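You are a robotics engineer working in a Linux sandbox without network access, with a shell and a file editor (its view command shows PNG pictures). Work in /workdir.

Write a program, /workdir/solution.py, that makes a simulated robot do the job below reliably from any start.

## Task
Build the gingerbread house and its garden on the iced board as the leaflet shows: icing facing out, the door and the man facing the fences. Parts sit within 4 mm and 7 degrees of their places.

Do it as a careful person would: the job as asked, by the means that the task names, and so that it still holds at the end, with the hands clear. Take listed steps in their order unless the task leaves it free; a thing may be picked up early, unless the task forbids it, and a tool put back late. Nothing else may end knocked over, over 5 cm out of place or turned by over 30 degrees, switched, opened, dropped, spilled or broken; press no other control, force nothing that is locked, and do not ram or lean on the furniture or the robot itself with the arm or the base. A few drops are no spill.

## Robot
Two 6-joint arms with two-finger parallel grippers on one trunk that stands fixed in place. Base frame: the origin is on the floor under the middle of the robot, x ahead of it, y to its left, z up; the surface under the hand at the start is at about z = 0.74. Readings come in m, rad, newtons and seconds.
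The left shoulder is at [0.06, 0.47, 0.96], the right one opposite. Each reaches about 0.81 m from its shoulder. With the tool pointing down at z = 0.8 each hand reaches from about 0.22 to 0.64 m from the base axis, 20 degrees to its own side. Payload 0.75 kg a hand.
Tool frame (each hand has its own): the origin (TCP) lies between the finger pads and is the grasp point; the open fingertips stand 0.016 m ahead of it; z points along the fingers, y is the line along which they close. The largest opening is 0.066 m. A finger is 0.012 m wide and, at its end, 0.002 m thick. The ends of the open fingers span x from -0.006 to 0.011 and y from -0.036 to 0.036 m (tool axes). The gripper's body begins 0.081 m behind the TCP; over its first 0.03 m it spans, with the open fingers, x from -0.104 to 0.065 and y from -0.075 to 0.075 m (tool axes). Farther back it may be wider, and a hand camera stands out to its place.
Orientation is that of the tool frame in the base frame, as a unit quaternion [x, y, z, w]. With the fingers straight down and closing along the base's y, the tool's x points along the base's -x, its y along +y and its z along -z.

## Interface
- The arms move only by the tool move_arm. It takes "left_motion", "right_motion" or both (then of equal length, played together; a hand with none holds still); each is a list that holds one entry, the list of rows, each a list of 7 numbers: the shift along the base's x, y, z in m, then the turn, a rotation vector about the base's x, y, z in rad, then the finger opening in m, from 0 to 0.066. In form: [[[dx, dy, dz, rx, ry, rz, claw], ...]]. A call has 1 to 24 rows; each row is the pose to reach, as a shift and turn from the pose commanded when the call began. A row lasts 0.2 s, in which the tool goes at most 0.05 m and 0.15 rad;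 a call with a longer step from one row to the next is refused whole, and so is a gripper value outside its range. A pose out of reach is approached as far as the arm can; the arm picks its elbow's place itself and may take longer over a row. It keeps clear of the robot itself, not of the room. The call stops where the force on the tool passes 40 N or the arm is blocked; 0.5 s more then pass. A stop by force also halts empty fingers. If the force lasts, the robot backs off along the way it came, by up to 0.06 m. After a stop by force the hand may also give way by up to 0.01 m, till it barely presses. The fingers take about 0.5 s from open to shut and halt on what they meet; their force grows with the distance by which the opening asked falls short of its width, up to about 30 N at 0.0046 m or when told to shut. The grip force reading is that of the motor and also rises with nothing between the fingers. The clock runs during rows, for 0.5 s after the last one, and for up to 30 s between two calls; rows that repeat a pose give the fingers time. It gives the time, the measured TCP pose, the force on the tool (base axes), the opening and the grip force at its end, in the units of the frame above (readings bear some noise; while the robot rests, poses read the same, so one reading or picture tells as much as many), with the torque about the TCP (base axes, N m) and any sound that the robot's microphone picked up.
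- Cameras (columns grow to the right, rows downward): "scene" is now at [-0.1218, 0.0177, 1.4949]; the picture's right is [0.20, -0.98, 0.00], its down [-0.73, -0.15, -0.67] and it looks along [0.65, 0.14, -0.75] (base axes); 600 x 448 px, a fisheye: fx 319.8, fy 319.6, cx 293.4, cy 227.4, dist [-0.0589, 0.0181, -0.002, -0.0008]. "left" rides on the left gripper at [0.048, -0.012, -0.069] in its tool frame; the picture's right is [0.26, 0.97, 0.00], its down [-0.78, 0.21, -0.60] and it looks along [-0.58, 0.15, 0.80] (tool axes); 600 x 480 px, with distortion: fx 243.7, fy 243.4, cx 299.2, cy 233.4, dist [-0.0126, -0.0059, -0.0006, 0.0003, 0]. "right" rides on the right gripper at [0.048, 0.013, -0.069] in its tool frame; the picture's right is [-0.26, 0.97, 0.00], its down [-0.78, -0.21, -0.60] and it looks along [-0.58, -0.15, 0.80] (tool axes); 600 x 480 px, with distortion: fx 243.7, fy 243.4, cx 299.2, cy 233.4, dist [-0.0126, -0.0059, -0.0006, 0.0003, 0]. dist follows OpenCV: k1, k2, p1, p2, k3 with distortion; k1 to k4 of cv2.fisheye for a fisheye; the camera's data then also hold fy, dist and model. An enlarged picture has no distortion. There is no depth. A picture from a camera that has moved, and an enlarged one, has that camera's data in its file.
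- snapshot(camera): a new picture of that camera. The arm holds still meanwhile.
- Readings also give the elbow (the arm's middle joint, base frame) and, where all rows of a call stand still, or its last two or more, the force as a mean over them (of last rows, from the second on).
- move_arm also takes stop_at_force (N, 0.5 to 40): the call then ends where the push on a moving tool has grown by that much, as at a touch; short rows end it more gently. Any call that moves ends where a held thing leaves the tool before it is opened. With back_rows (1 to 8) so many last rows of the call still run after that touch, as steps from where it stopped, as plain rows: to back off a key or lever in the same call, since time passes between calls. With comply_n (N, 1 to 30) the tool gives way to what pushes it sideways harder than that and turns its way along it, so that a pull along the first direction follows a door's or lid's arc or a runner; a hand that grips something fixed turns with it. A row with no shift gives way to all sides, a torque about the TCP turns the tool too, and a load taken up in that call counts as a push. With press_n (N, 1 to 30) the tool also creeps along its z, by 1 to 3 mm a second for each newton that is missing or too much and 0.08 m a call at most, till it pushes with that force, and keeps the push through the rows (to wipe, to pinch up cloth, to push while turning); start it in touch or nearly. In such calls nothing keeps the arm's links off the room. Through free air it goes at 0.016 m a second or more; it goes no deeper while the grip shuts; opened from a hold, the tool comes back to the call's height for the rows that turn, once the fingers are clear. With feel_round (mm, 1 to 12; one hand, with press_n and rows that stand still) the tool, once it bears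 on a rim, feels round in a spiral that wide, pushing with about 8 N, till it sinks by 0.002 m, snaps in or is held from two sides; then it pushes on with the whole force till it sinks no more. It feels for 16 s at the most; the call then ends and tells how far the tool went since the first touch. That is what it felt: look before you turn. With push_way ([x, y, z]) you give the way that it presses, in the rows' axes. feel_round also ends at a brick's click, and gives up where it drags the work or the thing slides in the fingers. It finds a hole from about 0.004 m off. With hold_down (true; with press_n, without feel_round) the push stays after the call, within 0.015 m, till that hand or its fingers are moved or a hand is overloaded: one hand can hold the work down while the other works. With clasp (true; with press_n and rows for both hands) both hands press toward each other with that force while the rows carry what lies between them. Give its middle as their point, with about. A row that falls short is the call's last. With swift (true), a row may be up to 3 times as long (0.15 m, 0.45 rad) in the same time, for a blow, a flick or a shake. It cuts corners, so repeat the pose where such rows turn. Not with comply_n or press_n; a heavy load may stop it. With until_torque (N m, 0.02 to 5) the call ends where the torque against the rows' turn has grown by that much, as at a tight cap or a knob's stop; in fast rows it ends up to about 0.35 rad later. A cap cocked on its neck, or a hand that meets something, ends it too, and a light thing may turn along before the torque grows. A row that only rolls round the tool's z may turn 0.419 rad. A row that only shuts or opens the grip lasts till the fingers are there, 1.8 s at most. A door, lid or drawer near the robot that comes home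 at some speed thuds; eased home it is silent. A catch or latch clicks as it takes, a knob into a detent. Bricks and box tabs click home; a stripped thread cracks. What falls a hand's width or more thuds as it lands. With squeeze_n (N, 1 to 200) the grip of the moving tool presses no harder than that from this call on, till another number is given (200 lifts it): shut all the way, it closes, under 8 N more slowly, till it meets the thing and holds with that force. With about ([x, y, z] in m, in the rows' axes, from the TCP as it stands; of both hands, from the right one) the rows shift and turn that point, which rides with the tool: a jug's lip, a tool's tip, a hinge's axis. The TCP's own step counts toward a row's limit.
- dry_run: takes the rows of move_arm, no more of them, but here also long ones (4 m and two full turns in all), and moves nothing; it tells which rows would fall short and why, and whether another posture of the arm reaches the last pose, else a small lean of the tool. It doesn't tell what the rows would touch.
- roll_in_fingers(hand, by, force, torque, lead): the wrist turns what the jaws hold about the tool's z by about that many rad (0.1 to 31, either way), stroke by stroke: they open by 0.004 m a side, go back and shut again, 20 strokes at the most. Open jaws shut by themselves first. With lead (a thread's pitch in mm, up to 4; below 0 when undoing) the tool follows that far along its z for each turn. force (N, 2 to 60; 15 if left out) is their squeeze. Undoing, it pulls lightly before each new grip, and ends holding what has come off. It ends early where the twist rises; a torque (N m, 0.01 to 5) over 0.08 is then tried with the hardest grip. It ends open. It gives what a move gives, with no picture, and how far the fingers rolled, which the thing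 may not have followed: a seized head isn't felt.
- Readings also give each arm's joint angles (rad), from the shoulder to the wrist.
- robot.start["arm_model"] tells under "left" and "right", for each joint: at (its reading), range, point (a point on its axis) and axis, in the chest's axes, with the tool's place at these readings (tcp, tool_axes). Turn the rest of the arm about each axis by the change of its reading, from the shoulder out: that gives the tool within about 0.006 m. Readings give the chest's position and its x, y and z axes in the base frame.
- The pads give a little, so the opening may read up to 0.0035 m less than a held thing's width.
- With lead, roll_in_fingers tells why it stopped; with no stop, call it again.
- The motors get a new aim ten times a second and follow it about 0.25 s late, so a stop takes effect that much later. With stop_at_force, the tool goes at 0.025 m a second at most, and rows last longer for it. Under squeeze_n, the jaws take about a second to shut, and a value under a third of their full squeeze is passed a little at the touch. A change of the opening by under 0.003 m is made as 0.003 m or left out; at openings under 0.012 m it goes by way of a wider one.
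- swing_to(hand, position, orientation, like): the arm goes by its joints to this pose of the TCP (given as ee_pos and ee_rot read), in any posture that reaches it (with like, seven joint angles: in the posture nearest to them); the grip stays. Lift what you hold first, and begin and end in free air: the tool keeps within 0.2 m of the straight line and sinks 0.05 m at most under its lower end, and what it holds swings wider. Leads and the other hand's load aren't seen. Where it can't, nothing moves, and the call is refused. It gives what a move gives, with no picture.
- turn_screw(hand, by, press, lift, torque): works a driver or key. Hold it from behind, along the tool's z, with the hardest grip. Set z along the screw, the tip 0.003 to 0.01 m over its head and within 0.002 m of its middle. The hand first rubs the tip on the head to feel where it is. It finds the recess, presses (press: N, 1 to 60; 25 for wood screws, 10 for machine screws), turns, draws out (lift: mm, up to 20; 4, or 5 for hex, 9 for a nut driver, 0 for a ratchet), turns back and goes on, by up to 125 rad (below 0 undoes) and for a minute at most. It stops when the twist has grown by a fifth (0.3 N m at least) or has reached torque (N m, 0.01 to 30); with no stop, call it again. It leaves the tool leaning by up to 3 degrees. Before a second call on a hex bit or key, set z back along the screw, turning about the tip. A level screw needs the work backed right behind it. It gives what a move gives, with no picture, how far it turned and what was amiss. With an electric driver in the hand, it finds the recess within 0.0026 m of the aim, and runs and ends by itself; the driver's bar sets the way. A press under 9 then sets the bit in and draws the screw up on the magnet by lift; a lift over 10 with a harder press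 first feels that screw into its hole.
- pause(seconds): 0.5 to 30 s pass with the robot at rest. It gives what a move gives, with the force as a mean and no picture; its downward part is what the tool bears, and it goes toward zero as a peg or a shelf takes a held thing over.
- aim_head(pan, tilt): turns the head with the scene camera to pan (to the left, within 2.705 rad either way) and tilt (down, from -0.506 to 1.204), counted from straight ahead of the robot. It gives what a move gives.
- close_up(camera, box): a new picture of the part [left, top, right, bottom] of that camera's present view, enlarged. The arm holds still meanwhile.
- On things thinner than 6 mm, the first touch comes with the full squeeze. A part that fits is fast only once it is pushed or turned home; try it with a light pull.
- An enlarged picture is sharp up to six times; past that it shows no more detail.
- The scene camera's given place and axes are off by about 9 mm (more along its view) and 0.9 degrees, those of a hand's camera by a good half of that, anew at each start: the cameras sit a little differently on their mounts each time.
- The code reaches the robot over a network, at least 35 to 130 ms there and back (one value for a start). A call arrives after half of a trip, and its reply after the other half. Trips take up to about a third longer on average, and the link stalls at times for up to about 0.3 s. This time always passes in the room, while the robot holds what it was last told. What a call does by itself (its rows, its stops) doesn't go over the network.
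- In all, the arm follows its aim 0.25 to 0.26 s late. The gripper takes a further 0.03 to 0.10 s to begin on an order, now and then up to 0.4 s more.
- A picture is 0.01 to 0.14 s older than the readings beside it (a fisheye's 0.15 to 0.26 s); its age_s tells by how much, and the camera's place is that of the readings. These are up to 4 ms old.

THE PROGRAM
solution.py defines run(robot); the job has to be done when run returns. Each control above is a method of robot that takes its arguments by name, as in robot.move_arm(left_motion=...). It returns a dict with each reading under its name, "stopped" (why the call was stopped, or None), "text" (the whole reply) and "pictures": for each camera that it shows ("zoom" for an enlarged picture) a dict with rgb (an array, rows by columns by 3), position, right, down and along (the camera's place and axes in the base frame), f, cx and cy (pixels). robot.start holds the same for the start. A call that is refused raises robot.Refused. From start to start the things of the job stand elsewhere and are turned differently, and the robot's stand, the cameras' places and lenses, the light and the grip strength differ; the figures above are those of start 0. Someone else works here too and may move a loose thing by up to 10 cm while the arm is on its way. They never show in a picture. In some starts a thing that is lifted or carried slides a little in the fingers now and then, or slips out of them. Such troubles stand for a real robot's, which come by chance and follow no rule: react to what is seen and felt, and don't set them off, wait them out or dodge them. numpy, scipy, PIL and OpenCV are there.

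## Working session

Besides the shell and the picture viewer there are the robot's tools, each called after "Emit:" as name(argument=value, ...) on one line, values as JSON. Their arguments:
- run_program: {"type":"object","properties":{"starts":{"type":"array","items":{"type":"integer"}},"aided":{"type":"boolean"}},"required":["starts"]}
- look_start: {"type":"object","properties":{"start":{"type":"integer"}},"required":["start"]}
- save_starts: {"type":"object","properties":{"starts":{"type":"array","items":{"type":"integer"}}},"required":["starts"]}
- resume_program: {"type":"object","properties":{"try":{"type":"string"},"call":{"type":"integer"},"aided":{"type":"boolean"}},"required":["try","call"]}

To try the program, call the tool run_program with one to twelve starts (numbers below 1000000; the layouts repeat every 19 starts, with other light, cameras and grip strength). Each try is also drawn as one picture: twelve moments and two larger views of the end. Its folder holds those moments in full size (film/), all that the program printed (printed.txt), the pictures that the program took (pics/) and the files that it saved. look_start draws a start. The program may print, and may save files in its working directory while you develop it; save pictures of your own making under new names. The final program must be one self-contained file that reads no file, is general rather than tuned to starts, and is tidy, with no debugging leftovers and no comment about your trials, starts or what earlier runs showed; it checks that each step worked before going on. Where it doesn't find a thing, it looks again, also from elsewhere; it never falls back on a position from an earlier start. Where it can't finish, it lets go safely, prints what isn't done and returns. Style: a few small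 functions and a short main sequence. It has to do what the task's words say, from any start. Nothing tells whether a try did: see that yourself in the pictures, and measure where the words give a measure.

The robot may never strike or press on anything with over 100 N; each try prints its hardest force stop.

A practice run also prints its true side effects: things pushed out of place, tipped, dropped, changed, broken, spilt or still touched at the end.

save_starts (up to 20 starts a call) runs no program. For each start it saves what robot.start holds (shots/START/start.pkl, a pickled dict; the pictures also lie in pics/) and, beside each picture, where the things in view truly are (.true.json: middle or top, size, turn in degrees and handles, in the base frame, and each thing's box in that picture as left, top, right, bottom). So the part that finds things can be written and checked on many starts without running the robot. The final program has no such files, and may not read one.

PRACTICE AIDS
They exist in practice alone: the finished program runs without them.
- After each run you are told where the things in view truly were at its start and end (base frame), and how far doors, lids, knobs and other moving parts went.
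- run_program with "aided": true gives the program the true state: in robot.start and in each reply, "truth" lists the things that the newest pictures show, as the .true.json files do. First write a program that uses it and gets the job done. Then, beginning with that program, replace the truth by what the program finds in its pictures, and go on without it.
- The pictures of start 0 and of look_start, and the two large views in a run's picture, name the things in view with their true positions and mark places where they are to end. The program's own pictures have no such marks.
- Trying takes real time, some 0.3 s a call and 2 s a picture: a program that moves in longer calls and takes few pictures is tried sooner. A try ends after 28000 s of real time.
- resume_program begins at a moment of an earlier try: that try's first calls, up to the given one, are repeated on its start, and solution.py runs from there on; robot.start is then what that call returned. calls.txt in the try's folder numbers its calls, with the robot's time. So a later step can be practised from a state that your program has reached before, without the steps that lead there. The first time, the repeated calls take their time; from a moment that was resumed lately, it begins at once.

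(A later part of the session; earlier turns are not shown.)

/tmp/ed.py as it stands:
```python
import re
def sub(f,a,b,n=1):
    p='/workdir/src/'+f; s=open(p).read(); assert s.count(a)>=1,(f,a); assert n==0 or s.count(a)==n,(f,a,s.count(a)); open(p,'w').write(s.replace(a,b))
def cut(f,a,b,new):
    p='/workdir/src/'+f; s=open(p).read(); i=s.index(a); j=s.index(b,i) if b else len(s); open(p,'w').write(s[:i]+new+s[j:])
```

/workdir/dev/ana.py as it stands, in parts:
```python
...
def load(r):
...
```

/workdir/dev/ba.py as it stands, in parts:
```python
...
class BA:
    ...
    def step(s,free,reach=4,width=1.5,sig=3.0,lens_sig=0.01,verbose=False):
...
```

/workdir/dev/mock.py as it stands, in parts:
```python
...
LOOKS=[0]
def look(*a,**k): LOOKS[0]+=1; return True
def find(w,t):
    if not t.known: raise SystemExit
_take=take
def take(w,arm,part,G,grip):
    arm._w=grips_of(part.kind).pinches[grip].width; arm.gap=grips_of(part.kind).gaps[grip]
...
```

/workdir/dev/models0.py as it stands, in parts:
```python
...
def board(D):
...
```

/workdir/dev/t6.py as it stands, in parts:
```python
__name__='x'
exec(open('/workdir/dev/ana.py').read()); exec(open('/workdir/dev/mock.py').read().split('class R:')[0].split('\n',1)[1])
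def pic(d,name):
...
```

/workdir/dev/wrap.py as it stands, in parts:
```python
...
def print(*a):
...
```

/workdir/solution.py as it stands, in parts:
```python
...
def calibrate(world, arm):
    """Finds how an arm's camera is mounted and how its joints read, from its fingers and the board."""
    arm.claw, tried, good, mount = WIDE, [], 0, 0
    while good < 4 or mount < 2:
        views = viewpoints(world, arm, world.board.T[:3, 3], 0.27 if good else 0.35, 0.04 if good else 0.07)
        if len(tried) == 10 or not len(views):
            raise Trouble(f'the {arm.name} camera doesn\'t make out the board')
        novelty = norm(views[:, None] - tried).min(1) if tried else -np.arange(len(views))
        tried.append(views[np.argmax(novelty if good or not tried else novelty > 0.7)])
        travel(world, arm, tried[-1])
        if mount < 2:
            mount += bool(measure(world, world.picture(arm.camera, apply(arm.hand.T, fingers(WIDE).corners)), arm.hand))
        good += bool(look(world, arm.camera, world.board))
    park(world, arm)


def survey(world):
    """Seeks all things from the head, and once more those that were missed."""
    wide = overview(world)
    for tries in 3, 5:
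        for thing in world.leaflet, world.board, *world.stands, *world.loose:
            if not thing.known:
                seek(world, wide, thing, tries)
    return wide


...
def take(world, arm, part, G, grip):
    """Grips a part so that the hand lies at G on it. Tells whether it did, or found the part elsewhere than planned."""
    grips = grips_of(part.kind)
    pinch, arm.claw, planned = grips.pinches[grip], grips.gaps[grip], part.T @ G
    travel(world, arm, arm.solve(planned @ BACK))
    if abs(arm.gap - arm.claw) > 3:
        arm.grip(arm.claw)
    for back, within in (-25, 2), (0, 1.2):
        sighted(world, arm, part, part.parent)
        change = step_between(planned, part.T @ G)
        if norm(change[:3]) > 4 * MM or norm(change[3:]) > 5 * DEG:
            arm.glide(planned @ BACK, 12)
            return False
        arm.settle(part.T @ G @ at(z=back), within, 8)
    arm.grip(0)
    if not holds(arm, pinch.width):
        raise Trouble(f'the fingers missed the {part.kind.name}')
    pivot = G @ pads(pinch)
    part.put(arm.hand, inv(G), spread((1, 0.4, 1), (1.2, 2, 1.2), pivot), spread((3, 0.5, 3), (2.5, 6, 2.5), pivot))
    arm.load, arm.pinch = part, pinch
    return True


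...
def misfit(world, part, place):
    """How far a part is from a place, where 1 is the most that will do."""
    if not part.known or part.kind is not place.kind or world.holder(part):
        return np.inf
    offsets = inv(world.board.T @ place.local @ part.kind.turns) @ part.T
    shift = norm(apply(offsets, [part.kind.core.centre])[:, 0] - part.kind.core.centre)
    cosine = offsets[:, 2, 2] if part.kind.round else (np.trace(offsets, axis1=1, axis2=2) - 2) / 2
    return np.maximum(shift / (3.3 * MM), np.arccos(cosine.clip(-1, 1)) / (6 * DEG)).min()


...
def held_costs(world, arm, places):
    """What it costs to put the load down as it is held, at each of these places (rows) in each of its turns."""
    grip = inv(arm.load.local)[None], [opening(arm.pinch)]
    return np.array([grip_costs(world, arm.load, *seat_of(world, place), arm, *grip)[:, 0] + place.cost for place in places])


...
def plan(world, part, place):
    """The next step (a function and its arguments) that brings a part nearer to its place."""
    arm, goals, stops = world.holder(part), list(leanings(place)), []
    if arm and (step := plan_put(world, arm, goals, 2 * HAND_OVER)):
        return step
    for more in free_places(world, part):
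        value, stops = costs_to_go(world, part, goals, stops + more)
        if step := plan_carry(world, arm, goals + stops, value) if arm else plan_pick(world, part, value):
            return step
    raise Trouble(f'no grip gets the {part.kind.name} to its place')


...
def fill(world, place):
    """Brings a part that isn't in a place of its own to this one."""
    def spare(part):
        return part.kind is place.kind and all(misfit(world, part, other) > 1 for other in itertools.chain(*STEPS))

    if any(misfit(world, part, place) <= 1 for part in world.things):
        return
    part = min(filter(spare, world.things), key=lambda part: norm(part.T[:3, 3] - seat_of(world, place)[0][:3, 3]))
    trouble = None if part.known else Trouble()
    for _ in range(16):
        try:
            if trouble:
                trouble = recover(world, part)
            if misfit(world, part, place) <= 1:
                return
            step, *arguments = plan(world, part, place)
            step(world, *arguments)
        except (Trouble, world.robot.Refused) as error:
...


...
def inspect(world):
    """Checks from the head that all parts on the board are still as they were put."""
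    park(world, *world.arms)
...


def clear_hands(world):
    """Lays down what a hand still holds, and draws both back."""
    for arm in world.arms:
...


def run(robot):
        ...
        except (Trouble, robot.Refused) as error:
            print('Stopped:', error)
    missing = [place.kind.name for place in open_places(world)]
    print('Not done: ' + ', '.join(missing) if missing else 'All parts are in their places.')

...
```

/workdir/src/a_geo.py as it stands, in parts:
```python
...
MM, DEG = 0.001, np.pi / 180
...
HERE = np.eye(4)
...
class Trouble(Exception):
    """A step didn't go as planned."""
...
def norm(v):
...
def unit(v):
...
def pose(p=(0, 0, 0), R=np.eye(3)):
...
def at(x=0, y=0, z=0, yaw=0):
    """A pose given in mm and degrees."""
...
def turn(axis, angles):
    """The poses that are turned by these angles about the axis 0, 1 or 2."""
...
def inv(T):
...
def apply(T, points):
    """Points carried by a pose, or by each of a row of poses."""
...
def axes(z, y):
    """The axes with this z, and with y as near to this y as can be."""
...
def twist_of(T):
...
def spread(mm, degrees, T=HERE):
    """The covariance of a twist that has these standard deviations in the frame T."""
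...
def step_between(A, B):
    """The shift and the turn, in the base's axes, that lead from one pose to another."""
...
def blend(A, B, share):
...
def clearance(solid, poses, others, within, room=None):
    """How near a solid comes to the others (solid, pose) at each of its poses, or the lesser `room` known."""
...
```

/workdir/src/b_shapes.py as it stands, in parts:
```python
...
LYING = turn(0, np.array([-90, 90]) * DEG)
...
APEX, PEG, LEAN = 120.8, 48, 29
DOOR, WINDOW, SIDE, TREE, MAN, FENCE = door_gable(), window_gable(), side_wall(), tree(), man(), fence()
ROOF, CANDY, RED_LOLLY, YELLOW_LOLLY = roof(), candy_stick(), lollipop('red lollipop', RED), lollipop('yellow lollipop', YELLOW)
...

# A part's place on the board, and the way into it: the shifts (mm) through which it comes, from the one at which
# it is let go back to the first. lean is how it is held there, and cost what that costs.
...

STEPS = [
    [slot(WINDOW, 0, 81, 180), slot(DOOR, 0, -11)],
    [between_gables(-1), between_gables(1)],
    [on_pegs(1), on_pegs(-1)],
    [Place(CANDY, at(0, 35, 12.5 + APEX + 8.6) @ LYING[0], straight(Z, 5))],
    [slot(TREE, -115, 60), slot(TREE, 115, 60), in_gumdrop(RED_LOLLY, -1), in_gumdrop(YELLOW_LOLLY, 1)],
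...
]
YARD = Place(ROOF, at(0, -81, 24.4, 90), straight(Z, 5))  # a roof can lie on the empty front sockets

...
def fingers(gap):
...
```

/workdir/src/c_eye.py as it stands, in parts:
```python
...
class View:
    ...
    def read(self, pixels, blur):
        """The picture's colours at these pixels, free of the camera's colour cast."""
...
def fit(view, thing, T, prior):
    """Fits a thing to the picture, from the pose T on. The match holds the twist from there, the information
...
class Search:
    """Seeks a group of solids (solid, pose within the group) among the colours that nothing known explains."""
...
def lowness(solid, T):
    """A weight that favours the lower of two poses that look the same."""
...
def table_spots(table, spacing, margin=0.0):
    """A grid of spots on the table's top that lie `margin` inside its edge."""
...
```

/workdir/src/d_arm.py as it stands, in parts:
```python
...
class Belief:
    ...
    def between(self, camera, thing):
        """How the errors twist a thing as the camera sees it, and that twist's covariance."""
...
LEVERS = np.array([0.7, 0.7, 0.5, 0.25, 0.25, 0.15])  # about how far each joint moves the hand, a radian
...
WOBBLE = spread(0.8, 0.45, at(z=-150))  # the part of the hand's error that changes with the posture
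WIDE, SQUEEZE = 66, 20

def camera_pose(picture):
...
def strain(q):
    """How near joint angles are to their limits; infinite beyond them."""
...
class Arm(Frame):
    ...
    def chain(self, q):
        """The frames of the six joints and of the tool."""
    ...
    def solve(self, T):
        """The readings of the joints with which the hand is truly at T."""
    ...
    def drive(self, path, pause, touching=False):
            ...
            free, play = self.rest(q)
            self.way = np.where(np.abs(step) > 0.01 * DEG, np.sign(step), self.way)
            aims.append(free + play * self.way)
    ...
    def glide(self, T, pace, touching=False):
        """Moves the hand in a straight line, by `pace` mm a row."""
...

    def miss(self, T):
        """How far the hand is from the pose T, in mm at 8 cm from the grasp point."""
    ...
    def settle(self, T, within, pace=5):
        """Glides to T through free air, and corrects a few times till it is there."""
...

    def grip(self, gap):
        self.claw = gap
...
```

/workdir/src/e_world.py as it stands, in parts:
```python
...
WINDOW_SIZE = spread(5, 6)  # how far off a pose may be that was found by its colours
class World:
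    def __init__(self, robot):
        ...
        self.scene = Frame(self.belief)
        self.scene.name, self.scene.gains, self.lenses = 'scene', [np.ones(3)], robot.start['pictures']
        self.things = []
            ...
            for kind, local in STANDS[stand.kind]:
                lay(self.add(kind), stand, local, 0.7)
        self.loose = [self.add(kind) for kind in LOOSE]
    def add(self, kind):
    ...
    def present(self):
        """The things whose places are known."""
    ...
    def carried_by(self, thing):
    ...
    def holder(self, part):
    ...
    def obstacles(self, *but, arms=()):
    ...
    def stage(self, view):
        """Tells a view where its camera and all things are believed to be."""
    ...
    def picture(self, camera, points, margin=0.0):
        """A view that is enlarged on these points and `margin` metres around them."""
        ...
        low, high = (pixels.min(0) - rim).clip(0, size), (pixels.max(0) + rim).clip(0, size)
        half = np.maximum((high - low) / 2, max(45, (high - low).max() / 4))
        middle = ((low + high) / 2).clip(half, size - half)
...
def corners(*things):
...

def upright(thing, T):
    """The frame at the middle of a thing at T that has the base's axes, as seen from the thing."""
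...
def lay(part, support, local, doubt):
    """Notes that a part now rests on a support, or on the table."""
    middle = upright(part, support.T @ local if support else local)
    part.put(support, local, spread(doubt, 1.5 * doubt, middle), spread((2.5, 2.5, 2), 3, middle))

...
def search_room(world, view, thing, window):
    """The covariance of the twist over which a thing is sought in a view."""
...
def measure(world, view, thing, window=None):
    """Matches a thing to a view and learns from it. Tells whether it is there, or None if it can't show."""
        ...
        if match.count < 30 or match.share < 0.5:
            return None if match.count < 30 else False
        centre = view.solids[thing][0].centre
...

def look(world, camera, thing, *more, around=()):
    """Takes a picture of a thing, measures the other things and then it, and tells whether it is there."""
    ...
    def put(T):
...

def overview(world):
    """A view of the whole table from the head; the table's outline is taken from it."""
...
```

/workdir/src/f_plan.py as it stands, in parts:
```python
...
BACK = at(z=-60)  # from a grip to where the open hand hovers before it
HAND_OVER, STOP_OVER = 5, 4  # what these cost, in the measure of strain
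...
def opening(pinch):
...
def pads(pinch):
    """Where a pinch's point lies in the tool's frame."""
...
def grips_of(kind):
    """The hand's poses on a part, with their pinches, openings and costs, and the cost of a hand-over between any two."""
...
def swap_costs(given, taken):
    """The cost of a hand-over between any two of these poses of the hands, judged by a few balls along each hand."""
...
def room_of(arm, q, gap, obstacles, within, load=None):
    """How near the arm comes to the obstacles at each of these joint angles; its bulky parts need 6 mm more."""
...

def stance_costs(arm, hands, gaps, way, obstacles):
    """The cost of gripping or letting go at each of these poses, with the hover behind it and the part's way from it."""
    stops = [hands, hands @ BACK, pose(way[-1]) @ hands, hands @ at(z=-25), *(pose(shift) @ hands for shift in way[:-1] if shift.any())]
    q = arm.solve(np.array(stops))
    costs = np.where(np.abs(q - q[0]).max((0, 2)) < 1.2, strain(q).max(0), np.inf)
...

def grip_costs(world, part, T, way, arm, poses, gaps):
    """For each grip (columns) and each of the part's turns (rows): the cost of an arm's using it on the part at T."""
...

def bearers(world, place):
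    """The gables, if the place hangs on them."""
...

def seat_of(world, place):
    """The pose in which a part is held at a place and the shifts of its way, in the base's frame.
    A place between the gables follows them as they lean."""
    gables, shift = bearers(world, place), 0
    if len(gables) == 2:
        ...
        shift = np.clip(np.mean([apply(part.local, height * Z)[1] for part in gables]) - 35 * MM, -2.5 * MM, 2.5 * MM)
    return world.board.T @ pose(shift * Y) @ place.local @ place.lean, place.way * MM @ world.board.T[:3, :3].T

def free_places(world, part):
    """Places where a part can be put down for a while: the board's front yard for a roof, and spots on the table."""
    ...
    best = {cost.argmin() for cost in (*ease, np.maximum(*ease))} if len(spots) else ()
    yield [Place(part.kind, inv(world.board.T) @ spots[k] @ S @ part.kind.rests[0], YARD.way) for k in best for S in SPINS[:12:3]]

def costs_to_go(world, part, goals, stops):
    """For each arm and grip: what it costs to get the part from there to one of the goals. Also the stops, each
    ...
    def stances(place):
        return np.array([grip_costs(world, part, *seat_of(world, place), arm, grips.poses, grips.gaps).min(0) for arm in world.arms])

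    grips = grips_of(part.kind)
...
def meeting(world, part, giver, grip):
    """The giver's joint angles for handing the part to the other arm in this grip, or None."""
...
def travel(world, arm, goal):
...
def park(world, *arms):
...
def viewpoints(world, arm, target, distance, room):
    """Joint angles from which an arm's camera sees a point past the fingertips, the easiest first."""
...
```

```bash
cd /workdir && timeout 100 python - <<'E'
exec(open('/tmp/ed.py').read())
f='b_shapes.py'
cut(f,"# A part's place on the board, and the way","STEPS = [",'''# A part's place on the board, and the way into it: the poses through which it comes, from the one in which it is
# let go back to the first. lean is how it is held there, and cost what that costs.
Place = namedtuple('Place', 'kind local way lean cost', defaults=(HERE, 0))


def straight(kind, local, depth, way=Z):
    """A place that a part enters by a straight way, `depth` mm of it in touch."""
    return Place(kind, local, np.array([at(*way * height) @ local for height in (0, depth + 3, depth + 28)]))


def slot(kind, x, y, yaw=0):
    return straight(kind, at(x, y, 12.5, yaw), 14)


def between_gables(side):
    """A wall comes in from the side, askew. Its leading end is brought against one gable; then the other end fits."""
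    local = at(side * 51, 35, 12.5, side * 90)
    return Place(SIDE, local, local @ [HERE, at(z=18), at(2.5, 0, 34), at(2.5, -8, 35, 8), at(-4, -8, 35, 8), at(-4, -25, 43, 8)])


def on_pegs(side):
    local = at(0, 35, 12.5 + APEX) @ turn(1, side * 45 * DEG) @ at(side * PEG)
    return straight(ROOF, local, 12, local[:3, 2])


def in_gumdrop(kind, side):
    return straight(kind, at(side * 112, -40, 13), 18)


def leanings(place):
    """The ways to fill a place. A wall that the hand can't reach upright is set into its groove leaning outward
    or inward; the opened fingers then push it upright, and it slides home."""
    yield place
    for angle in {SIDE: (6, 11, 16), DOOR: (4, -4), WINDOW: (4, -4)}.get(place.kind, ()):
        rise, tilt = 0.62 * abs(angle), turn(0, angle * DEG)
        way = np.array([place.way[0] @ at(z=rise), *place.way[1:]]) @ tilt
        yield place._replace(way=way, lean=at(z=56 + rise) @ tilt @ at(z=-56), cost=1 + abs(angle) / 6)


''')
sub(f,"[Place(CANDY, at(0, 35, 12.5 + APEX + 8.6) @ LYING[0], straight(Z, 5))]","[straight(CANDY, at(0, 35, 12.5 + APEX + 8) @ LYING[0], 6)]")
sub(f,"YARD = Place(ROOF, at(0, -81, 24.4, 90), straight(Z, 5))","YARD = straight(ROOF, at(0, -81, 24.4, 90), 5)")

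f='d_arm.py'
sub(f,"WIDE, SQUEEZE = 66, 20","WIDE, SQUEEZE = 66, 5  # mm and N; a harder grip dents the biscuits")
sub(f,"np.where(np.abs(step) > 0.01 * DEG, np.sign(step), self.way)","np.where(np.abs(step) * LEVERS * len(path) > 0.25 * MM, np.sign(step), self.way)")
cut(f,"    def miss(self, T):","    def grip(",'''    def settle(self, T, frame, within, tries=3):
        """Glides to T through free air, and corrects till the hand misses it by no more than `within`:
        mm along the axes of the frame, and degrees."""
        def miss():
            error = twist_of(inv(frame) @ self.hand.T @ inv(T) @ frame)
            return np.abs(np.r_[error[:3] / MM, norm(error[3:]) / DEG] / within).max()

        for _ in range(tries):
            if miss() > 1:
                self.glide(T, 6)
        if miss() > 3:
            raise Trouble(f'something holds the {self.name} hand back')

''')

f='e_world.py'
sub(f,"lay(self.add(kind), stand, local, 0.7)","lay(self.add(kind), stand, local, 0.4)")
sub(f,"spread(doubt, 1.5 * doubt, middle), spread((2.5, 2.5, 2), 3, middle))","spread(doubt, 1.5 * doubt, middle), spread(3.5 * doubt, 4.5 * doubt, middle))")
sub(f,"half = np.maximum((high - low) / 2, max(45, (high - low).max() / 4))","half = ((high - low) / 2).clip(max(45, (high - low).max() / 4, 0.11 * lens['f'] / norm(p).mean()), size / 2)")
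sub(f,"return None if match.count < 30 else False","return None if match.count < 60 else False")
cut(f,"def look(","def overview(",'''def look(world, camera, *things, around=()):
    """Takes a picture of the last of these things and measures them all. Tells of each whether it is there."""
    doubt = world.belief.between(camera, things[-1])[1]
    margin = 12 * MM + 2 * np.sqrt(np.trace(doubt[:3, :3]))
    view = world.picture(camera, np.vstack([corners(things[-1]), *around]), margin)
    return [measure(world, view, thing) for thing in things]


def try_poses(world, view, thing, poses, put):
    """Puts a thing at the one of these poses that matches the view best; tells whether it is there."""
    def share(T):
        put(thing, T)
        world.stage(view)
        return fit(view, thing, thing.T, search_room(world, view, thing, WINDOW_SIZE)).share * lowness(thing.kind.core, thing.T)

    put(thing, max(poses, key=share) if len(poses) > 1 else poses[0])
    return bool(measure(world, view, thing, WINDOW_SIZE))


def put_loose(thing, T):
    doubt = ((80, 80, 0.3), (0.1, 0.1, 20)) if thing.kind.steady else ((80, 80, 4), (8, 8, 20))
    thing.put(None, T, spread(*doubt, upright(thing, T)), spread((3, 3, 0), (0, 0, 3), upright(thing, T)))


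def raised(world, view, thing, T):
    """The pose that looks like T from the camera and doesn't lie within another thing."""
    sight = unit(view.T[:3, 3] - apply(T, thing.kind.core.centre))
    poses = np.array([pose(sight * step * MM) @ T for step in range(0, 60, 3)])
    return T if thing.kind.steady else poses[np.argmax(clearance(thing.kind.core, poses, world.obstacles(thing)[2:], MM) > -2 * MM)]


def is_double(world, view, thing):
    """Tells whether a thing was matched to the picture of a known thing of its kind."""
    sight, *others = (apply(other.T, thing.kind.core.centre) - view.T[:3, 3]
                      for other in (thing, *world.present()) if other.kind is thing.kind)
    return sum(norm(np.cross(unit(sight), other)) < 12 * MM for other in others) > 1


def seek(world, wide, thing, tries=3):
    """Seeks a lost thing, with what it carries, in a wide view and in close-ups of the likeliest spots."""
    members = [thing, *world.carried_by(thing)]
    group = [(member.kind.look, HERE if member is thing else member.local) for member in members]
    thing.known = False
    world.stage(wide)
    search = Search(wide, group, 2)
    for spot in itertools.islice(search.spots(thing.kind.rests, world.table), tries):
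        view = world.picture(wide.camera, spot[None], 1.5 * search.radius)
        poses = [raised(world, view, thing, T) for T in Search(view, group, 3).poses(spot, thing.kind.rests)]
        thing.known = bool(poses) and try_poses(world, view, thing, poses, put_loose) and not is_double(world, view, thing)
        if thing.known:
            return True
    return False


''')

f='f_plan.py'
cut(f,"def stance_costs(","    q = arm.solve(np.array(stops))",'''def stance_costs(arm, way, gaps, obstacles):
    """The cost of gripping or letting go at each of the hand's poses way[0], with the hover behind it and the way from it."""
    hands = way[0]
    stops = [hands, hands @ BACK, way[-1], hands @ at(z=-25), *way[1:-1]]
''')
cut(f,"def grip_costs(","def bearers(",'''def grip_costs(world, part, way, arm, poses, gaps):
    """For each grip (columns) and each of the part's turns (rows): the cost of an arm's using it along the part's way."""
    hands = way[:, None, None] @ part.kind.turns[:, None] @ poses
    costs = stance_costs(arm, hands.reshape(len(way), -1, 4, 4), np.tile(gaps, hands.shape[1]), world.obstacles(part))
    return costs.reshape(hands.shape[1:3])


''')
cut(f,"def seat_of(","    gables, shift",'''def footing(world, place):
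    """The frame in which a place is given: the board's, but a place between the gables follows them as they lean."""
''')
sub(f,"return world.board.T @ pose(shift * Y) @ place.local @ place.lean, place.way * MM @ world.board.T[:3, :3].T","return world.board.T @ pose(shift * Y)")
sub(f,"[Place(part.kind, inv(world.board.T) @ spots[k] @ S @ part.kind.rests[0], YARD.way) for","[straight(part.kind, inv(world.board.T) @ spots[k] @ S @ part.kind.rests[0], 5) for")
sub(f,'''        return np.array([grip_costs(world, part, *seat_of(world, place), arm, grips.poses, grips.gaps).min(0) for arm in world.arms])
''','''        way = footing(world, place) @ place.way
        return np.array([grip_costs(world, part, way, arm, grips.poses, grips.gaps).min(0) for arm in world.arms])
''')
E
cat > src/g_skills.py <<'E'


# ---------------------------------------------------------------- getting to know the table and the arms

def peer_at(world, spot):
    """Brings the camera of an empty hand over a spot; returns that camera, or None."""
    for distance, arm in itertools.product((0.24, 0.32), sorted(world.arms, key=lambda arm: norm(arm.shoulder[:3, 3] - spot))):
        views = viewpoints(world, arm, spot, distance, 0.04) if arm.load is None else ()
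        if len(views):
            park(world, world.other(arm))
            arm.claw = WIDE
            travel(world, arm, views[0])
            return arm.camera


def search_by_hand(world, thing, spots):
    """Seeks a thing around these spots with the hands' cameras."""
    return any(seek(world, world.picture(camera, spot[None], 0.25), thing) for spot in spots if (camera := peer_at(world, spot)))


def still_there(world, thing):
    """Checks from the head, else from close by, that a thing is about where it was. What is hidden counts as there."""
    if look(world, world.scene, thing)[0]:
        return True
    camera = peer_at(world, middle_of(thing))
    if camera is None or look(world, camera, thing)[0] is not False:
        return True
    support = thing.parent
    return bool(support) and try_poses(world, world.picture(camera, corners(thing), 0.03), thing, [thing.local],
                                       lambda part, local: lay(part, support, local, 4))


def find(world, thing):
    """Looks for a thing where it was, then all over the table, then from elsewhere. A loose part is also looked at
    from above, since one view leaves its height and tilt open."""
    last, fixed = middle_of(thing), thing.kind.steady or thing.parent in (world.board, *world.stands)
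    park(world, *world.arms)
    if fixed and thing.parent:
        find(world, thing.parent)
    if thing.known and fixed and still_there(world, thing):
        return
    park(world, *world.arms)
    seen = thing.known and not fixed and look(world, world.scene, thing)[0] or seek(world, overview(world), thing, 4)
    if seen and not thing.kind.steady:
        T = thing.T
        if not search_by_hand(world, thing, [middle_of(thing)]):
            put_loose(thing, T)
            seen = look(world, world.scene, thing)[0]
    spots = table_spots(world.table, 0.24)
    if not (seen or search_by_hand(world, thing, [last, *spots[np.argsort(norm(spots - last))]])):
        raise Trouble(f'can\'t find the {thing.kind.name}')


def calibrate(world, arm):
    """Finds how an arm's camera is mounted and how its joints read, from its fingers and the board."""
    arm.claw, tried, good, mount = WIDE, [], 0, 0
    while good < 4 or mount < 2:
        views = viewpoints(world, arm, world.board.T[:3, 3], 0.27 if good else 0.35, 0.04 if good else 0.07)
        if len(tried) == 10 or not len(views):
            raise Trouble(f'the {arm.name} camera doesn\'t make out the board')
        novelty = norm(views[:, None] - tried).min(1) if tried else -np.arange(len(views))
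        tried.append(views[np.argmax(novelty if good or not tried else novelty > 0.7)])
        travel(world, arm, tried[-1])
        if mount < 2:
            mount += bool(measure(world, world.picture(arm.camera, apply(arm.hand.T, fingers(WIDE).corners)), arm.hand))
        if look(world, arm.camera, world.board)[0]:
            good += 1
        else:
            find(world, world.board)
    park(world, arm)


def survey(world):
    """Seeks all things from the head, and once more those that were missed."""
    wide = overview(world)
    for tries in 3, 5:
        for thing in world.leaflet, world.board, *world.stands, *world.loose:
            if not thing.known:
                seek(world, wide, thing, tries)


def get_ready(world):
    park(world, *sorted(world.arms, key=lambda arm: -arm.side * arm.T[1, 3]))
    world.robot.aim_head(pan=0.0, tilt=0.87)
    world.scene.put(None, camera_pose(world.robot.snapshot(camera='scene')['pictures']['scene']), spread((8, 8, 12), 0.9))
    survey(world)
    for thing in world.board, world.leaflet, *world.stands[:2]:
        if not thing.known:
            find(world, thing)
    for arm in world.arms:
        calibrate(world, arm)
    overview(world)


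# ---------------------------------------------------------------- handling a part

def sight(world, arm, part):
    """Measures a part and what bears it with a hand's camera, else with the head's."""
    for camera in arm.camera, world.scene:
        seen = look(world, camera, *filter(None, (part.parent, part)))
        if seen[-1]:
            return
        if seen[0] and part.parent in world.stands and part.kind is not CANDY:
            return
    raise Trouble(f'the {part.kind.name} isn\'t where it should be')


def holds(arm, width):
    return max(0.6, width - 4.5) < arm.gap < width + 3


def in_hand(arm, local, doubt=1):
    """Notes how the load lies in the hand. It can slide and turn between the pads."""
    pivot = inv(local) @ pads(arm.pinch)
    arm.load.put(arm.hand, local, spread((doubt, 0.4, doubt), (1.2, 2 * doubt, 1.2), pivot), spread((3, 0.5, 3), (2.5, 6, 2.5), pivot))


def take(world, arm, part, G, grip):
    """Grips a part so that the hand lies at G on it. Tells whether it did, or found that this grip won't do."""
    grips = grips_of(part.kind)
    pinch, arm.claw, planned = grips.pinches[grip], grips.gaps[grip], part.T @ G
    travel(world, arm, arm.solve(planned @ BACK))
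    if abs(arm.gap - arm.claw) > 3:
        arm.grip(arm.claw)
    for back, within in (-25, (3, 2, 6, 3)), (0, (1.5, 1.2, 2.5, 2)):
        sight(world, arm, part)
        change = step_between(planned, part.T @ G)
        if norm(change[:3]) > 4 * MM or norm(change[3:]) > 5 * DEG:
            if not np.isfinite(grip_costs(world, part, way_out(world, part), arm, G[None], [arm.claw])[0, 0]):
                arm.glide(planned @ BACK, 12)
                return False
        arm.settle(part.T @ G @ at(z=back), part.T @ G, within)
    arm.grip(0)
    if not holds(arm, pinch.width):
        raise Trouble(f'the fingers missed the {part.kind.name}')
    arm.load, arm.pinch = part, pinch
    in_hand(arm, inv(G))
    return True


def let_go(arm, last=None):
    """Opens the hand, moves it to a last pose at the part, and draws it back."""
    arm.grip(opening(arm.pinch))
    arm.load = None
    if last is not None:
        arm.glide(last, 3, True)
    arm.glide(arm.hand.T @ at(z=-20), 6)
    arm.glide(arm.hand.T @ at(z=-40), 14)


def check_load(world, arm, *more, around=()):
    """Measures these things and how the load lies in the hand, with both cameras. Tells of each whether it was seen."""
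    if not holds(arm, arm.pinch.width):
        raise Trouble(f'the {arm.load.kind.name} has left the hand')
    return np.array([look(world, camera, *more, arm.load, around=around) for camera in (world.scene, arm.camera)], bool).any(0)


def examine(world, arm):
    """Shows the load to the head's camera to find how it lies in the hand, however far it has turned."""
    part, local, pivot = arm.load, arm.load.local, pads(arm.pinch)
    spot = np.array([0.36, 0.14 * arm.side, 1.0])
    facing = pose(spot, axes(X, (world.scene.T[:3, 3] - spot) * (1 if local[1, 1] < 0 else -1))) @ turn(0, -40 * DEG)
    q = arm.solve(np.array([facing @ turn(0, a) @ turn(2, b) @ turn(1, np.arange(0, 360, 20) * DEG)
                            for a in np.array([0, 25, -25]) * DEG for b in np.array([0, 30, -30]) * DEG]).reshape(-1, 4, 4))
    q = q[strain(q) < 2]
    q = q[room_of(arm, q, arm.gap, world.obstacles(part), 0.04, part) > 0.03]
    for goal in q[np.argsort(strain(q) + 0.3 * np.abs(q - arm.q) @ LEVERS)][:9:4]:
        travel(world, arm, goal)
        if check_load(world, arm)[0]:
            return
        turned = pivot @ turn(1, np.arange(-90, 91, 15) * DEG) @ inv(pivot) @ local
        if try_poses(world, world.picture(world.scene, corners(part), 0.06), part, turned, lambda _, T: in_hand(arm, T, 6)):
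            return
        in_hand(arm, local)


def pick_up(world, arm, part, G, grip):
    park(world, world.other(arm))
    if take(world, arm, part, G, grip):
        for T in way_out(world, part)[1:]:
            arm.glide(T @ G, 6, True)
        check_load(world, arm)


def hand_over(world, giver, part, q, G, grip):
    travel(world, giver, q)
    if not check_load(world, giver)[0]:
        examine(world, giver)
        travel(world, giver, q)
    if take(world, world.other(giver), part, G, grip):
        let_go(giver)
        park(world, giver)
        check_load(world, world.other(giver))


def insert(world, arm, place, S):
    """Brings the load from the start of a place's way to its end. Where that fails, it goes back the way it came."""
    def hand(T):
        return footing(world, place) @ T @ S @ inv(part.local)

    def measure_all():
        look(world, arm.camera, world.board, *bearers(world, place), part, around=[apply(frame, part.kind.core.corners)])

    part, (end, entry) = arm.load, place.way[:2]
    frame = footing(world, place) @ pose(end[:3, 3], axes(entry[:3, 3] - end[:3, 3], Y))
    try:
        for k in range(len(place.way) - 2, 0, -1):
            if k in (1, len(place.way) - 2):
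                arm.settle(hand(place.way[k]), frame, (3, 3, 5, 3))
                measure_all()
                arm.settle(hand(place.way[k]), frame, (1.3, 0.5 if part.kind is ROOF else 1.3, 3, 1.5), 4)
            else:
                arm.glide(hand(place.way[k]), 3, True)
        for share in 0.35, -0.1:
            arm.glide(hand(blend(end, entry, share)), 3, True)
            measure_all()
            error = twist_of(inv(frame) @ part.T @ inv(footing(world, place) @ blend(end, entry, max(share, 0)) @ S) @ frame)
            if error[2] > 4.5 * MM or norm(error[3:]) > 4 * DEG or not holds(arm, arm.pinch.width):
                raise Trouble(f'the {part.kind.name} doesn\'t go in')
    except Trouble:
        for T in place.way[k:]:
            arm.glide(hand(T), 5, True)
        raise


def put_down(world, arm, part, place, S):
    """Brings a part into a place, and lets go."""
    def hover():
        travel(world, arm, arm.solve(footing(world, place) @ place.way[-1] @ S @ inv(part.local)))
        around = [apply(world.board.T @ place.local, part.kind.core.corners)]
        return check_load(world, arm, world.board, *bearers(world, place), around=around)

    park(world, world.other(arm))
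    seen = hover()
    if not seen[0]:
        find(world, world.board)
    if not seen[-1]:
        examine(world, arm)
    if not np.isfinite(held_costs(world, arm, [place])[0, np.abs(part.kind.turns - S).sum((1, 2)).argmin()]):
        return
    if not (seen[0] and seen[-1]):
        hover()
    insert(world, arm, place, S)
    seat = footing(world, place) @ place.local
    last = None if place.lean is HERE else seat @ place.lean @ S @ inv(part.local)
    lay(part, world.board, inv(world.board.T) @ seat @ S, 0.7)
    let_go(arm, last)
    sight(world, arm, part)


# ---------------------------------------------------------------- choosing what to do next

def misfit(world, part, place):
    """How far a part is from a place, where 1 is the most that will do."""
    if not part.known or part.kind is not place.kind or world.holder(part):
        return np.inf
    return offset(world, part, place)


def offset(world, part, place):
    offsets = inv(world.board.T @ place.local @ part.kind.turns) @ part.T
    shift = norm(apply(offsets, [part.kind.core.centre])[:, 0] - part.kind.core.centre)
    cosine = offsets[:, 2, 2] if part.kind.round else (np.trace(offsets, axis1=1, axis2=2) - 2) / 2
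    return np.maximum(shift / (3.3 * MM), np.arccos(cosine.clip(-1, 1)) / (6 * DEG)).min()


def way_out(world, part):
    """The poses through which a part is lifted from where it lies."""
    for place in itertools.chain(*STEPS):
        if place.kind is part.kind and offset(world, part, place) < 3:
            return world.board.T @ place.way @ inv(world.board.T @ place.local) @ part.T
    return straight(part.kind, part.T, 14).way


def held_costs(world, arm, places):
    """What it costs to put the load down as it is held, at each of these places (rows) in each of its turns."""
    grip = inv(arm.load.local)[None], [opening(arm.pinch)]
    return np.array([grip_costs(world, arm.load, footing(world, place) @ place.way, arm, *grip)[:, 0] + place.cost for place in places])


def plan_pick(world, part, value):
    grips = grips_of(part.kind)
    costs = np.array([grip_costs(world, part, way_out(world, part), arm, grips.poses, grips.gaps) for arm in world.arms])
    total = costs + value[:, None]
    if np.isfinite(total.min()):
        arm, turned, grip = np.unravel_index(total.argmin(), total.shape)
        return pick_up, world.arms[arm], part, part.kind.turns[turned] @ grips.poses[grip], grip


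def plan_put(world, arm, places, limit):
    costs = held_costs(world, arm, places)
    where, turned = np.unravel_index(costs.argmin(), costs.shape)
    return (put_down, arm, arm.load, places[where], arm.load.kind.turns[turned]) if costs.min() < limit else None


def plan_carry(world, arm, places, value):
    part, grips, limit = arm.load, grips_of(arm.load.kind), held_costs(world, arm, places).min()
    handed = value[world.arms.index(world.other(arm))] + swap_costs(part.kind.turns @ inv(part.local), grips.poses).min(0)
    for grip in np.argsort(handed)[:25]:
        if handed[grip] < limit and (found := meeting(world, part, arm, grip)):
            return hand_over, arm, part, *found, grip
    return plan_put(world, arm, places, np.inf)


def plan(world, part, place):
    """The next step (a function and its arguments) that brings a part nearer to its place."""
    arm, goals, stops = world.holder(part), list(leanings(place)), []
    if arm and (step := plan_put(world, arm, goals, 2 * HAND_OVER)):
        return step
    for more in free_places(world, part):
        value, stops = costs_to_go(world, part, goals, stops + more)
        if step := plan_carry(world, arm, goals + stops, value) if arm else plan_pick(world, part, value):
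            return step
    raise Trouble(f'no grip gets the {part.kind.name} to its place')


def recover(world):
    """After a step that went wrong: draws the empty hands back."""
    for arm in world.arms:
        if arm.load and not holds(arm, arm.pinch.width):
            put_loose(arm.load, arm.load.T)
            arm.load.known, arm.load = False, None
        if arm.load is None and np.abs(arm.q - arm.home).max() > 0.1:
            arm.grip(max(arm.claw, min(WIDE, arm.gap + 12), 20))
            park(world, arm)


def fill(world, place):
    """Brings a part that isn't in a place of its own to this one."""
    def spare(part):
        return part.kind is place.kind and all(misfit(world, part, other) > 1 for other in itertools.chain(*STEPS))

    if any(misfit(world, part, place) <= 1 for part in world.things):
        return
    part = min(filter(spare, world.things), key=lambda part: norm(part.T[:3, 3] - (world.board.T @ place.local)[:3, 3]))
    doubtful = part.parent is None or not part.parent.known
    for _ in range(16):
        try:
            if doubtful:
                recover(world)
                doubtful = not world.holder(part) and find(world, part)
            if misfit(world, part, place) <= 1:
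                return
            step, *arguments = plan(world, part, place)
            step(world, *arguments)
        except (Trouble, world.robot.Refused) as error:
            print(error)
            doubtful = True
    raise Trouble(f'the {part.kind.name} doesn\'t get to its place')


def open_places(world):
    return [place for place in itertools.chain(*STEPS) if all(misfit(world, part, place) > 1 for part in world.things)]


def inspect(world):
    """Checks from the head that all parts on the board are still as they were put."""
    find(world, world.board)
    for part in world.carried_by(world.board):
        if look(world, world.scene, part)[0] is False:
            find(world, part)


def clear_hands(world):
    """Lays down what a hand still holds, and draws both back."""
    for arm in world.arms:
        if arm.load and (step := plan_put(world, arm, list(itertools.chain(*free_places(world, arm.load))), np.inf)):
            put_down(world, *step[1:])
    park(world, *world.arms)


def run(robot):
    world = World(robot)
    for job in build, clear_hands:
        try:
            job(world)
        except (Trouble, robot.Refused) as error:
            print('Stopped:', error)
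    missing = [place.kind.name for place in open_places(world)]
    print('Not done: ' + ', '.join(missing) if missing else 'All parts are in their places.')


def build(world):
    get_ready(world)
    for done in range(1, len(STEPS) + 1):
        for _ in range(3):
            for place in itertools.chain(*STEPS[:done]):
                fill(world, place)
            inspect(world)
            if not any(place is other for place in itertools.chain(*STEPS[:done]) for other in open_places(world)):
                break
        else:
            raise Trouble('parts don\'t stay in their places')
E
timeout 100 python - <<'E'
exec(open('/tmp/ed.py').read())
sub('e_world.py','''def upright(thing, T):''','''def middle_of(thing):
    return apply(thing.T, thing.kind.core.centre)


def upright(thing, T):''')
sub('e_world.py','''    sight, *others = (apply(other.T, thing.kind.core.centre) - view.T[:3, 3]
                      for other in (thing, *world.present()) if other.kind is thing.kind)
    return sum(norm(np.cross(unit(sight), other)) < 12 * MM for other in others) > 1
''','''    sight = unit(middle_of(thing) - view.T[:3, 3])
    return any(norm(np.cross(sight, middle_of(other) - view.T[:3, 3])) < 12 * MM
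               for other in world.present() if other.kind is thing.kind and other is not thing)
''')
s=open('/workdir/dev/mock.py').read()
s=s.replace("def look(*a,**k): LOOKS[0]+=1; return True","def look(w,c,*a,**k): LOOKS[0]+=1; return [True]*len(a)")
s=s.replace("    if not t.known: raise SystemExit","    if not t.known: raise SystemExit\n    park(w,*w.arms)\n    if t.parent is None and not t.kind.steady and not peer_at(w,middle_of(t)): print('NOPEER',end=' ')")
open('/workdir/dev/mock.py','w').write(s)
E
(timeout 550 python dev/mock.py 4 > /tmp/r1.txt 2>&1 &  timeout 550 python dev/mock.py 9 > /tmp/r2.txt 2>&1; wait); cat /tmp/r1.txt /tmp/r2.txt
```

```text
== layout 4 unknown: []
WINDOW pick:l(26,78,w8) hand:l(-26,78,w8) put_:r0(z-0.5) DOOR G pick:l(0,78,w8) put_:l0(z-0.7) SIDE W pick:l(-10,56,w8) put_:l0(z-1.0) SIDE W pick:l(31,55,w8) hand:l(0,50,w8) put_:r11(z-1.0) ROOF pick:l(0,20,w22) put_:lYARD(z-0.9) {route 4 1s} pick:r(0,20,w22) put_:r0(z-0.8) ROOF pick:l(0,20,w22) put_:l0(z-0.9) CANDY  pick:r(0,0,w13) put_:r0(z-0.7) TREE pick:r(0,64,w8) hand:r(-10,25,w8) put_:l0(z-0.7) TREE pick:r(0,47,w8) put_:r0(z-0.7) RED LO pick:r(0,22,w4) hand:r(0,63,w24) put_:l0(z-0.5) YELLOW pick:r(0,22,w4) hand:r(0,63,w24) put_:l0(z-0.9) MAN pick:r(0,58,w21) put_:r0(z-0.7) FENCE pick:r(0,21,w56) put_:r0(z-0.9) FENCE pick:r(-7,27,w8) put_:r0(z-1.0)   time 16 s, sim 651 s, looks 182
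== layout 9 unknown: []
WINDOW pick:l(-37,90,w13) hand:l(0,78,w8) hand:r(0,12,w8) hand:l(-26,78,w8) put_:r4(z-0.5) DOOR G pick:l(0,104,w8) put_:l0(z-0.5) SIDE W pick:l(-10,56,w8) put_:l16(z-0.9) SIDE W pick:l(-31,55,w8) hand:l(21,56,w8) put_:r11(z-1.0) ROOF pick:l(0,20,w22) put_:lYARD(z-0.7) {route 4 1s} pick:r(0,20,w22) put_:r0(z-0.8) ROOF pick:l(0,20,w22) put_:l0(z-0.8) CANDY  pick:r(0,0,w13) put_:r0(z-0.7) TREE pick:r(0,64,w8) hand:r(-10,25,w8) put_:l0(z-0.7) TREE pick:r(0,64,w8) put_:r0(z-0.7) RED LO pick:r(0,63,w23) put_:r0(z-0.4) {route 3 2s} YELLOW pick:r(0,63,w23) put_:r0(z-0.4) MAN pick:r(0,58,w21) put_:r0(z-0.5) FENCE pick:r(0,21,w56) put_:r0(z-1.0) FENCE pick:r(-7,27,w8) put_:r0(z-1.0)   time 16 s, sim 669 s, looks 182
```

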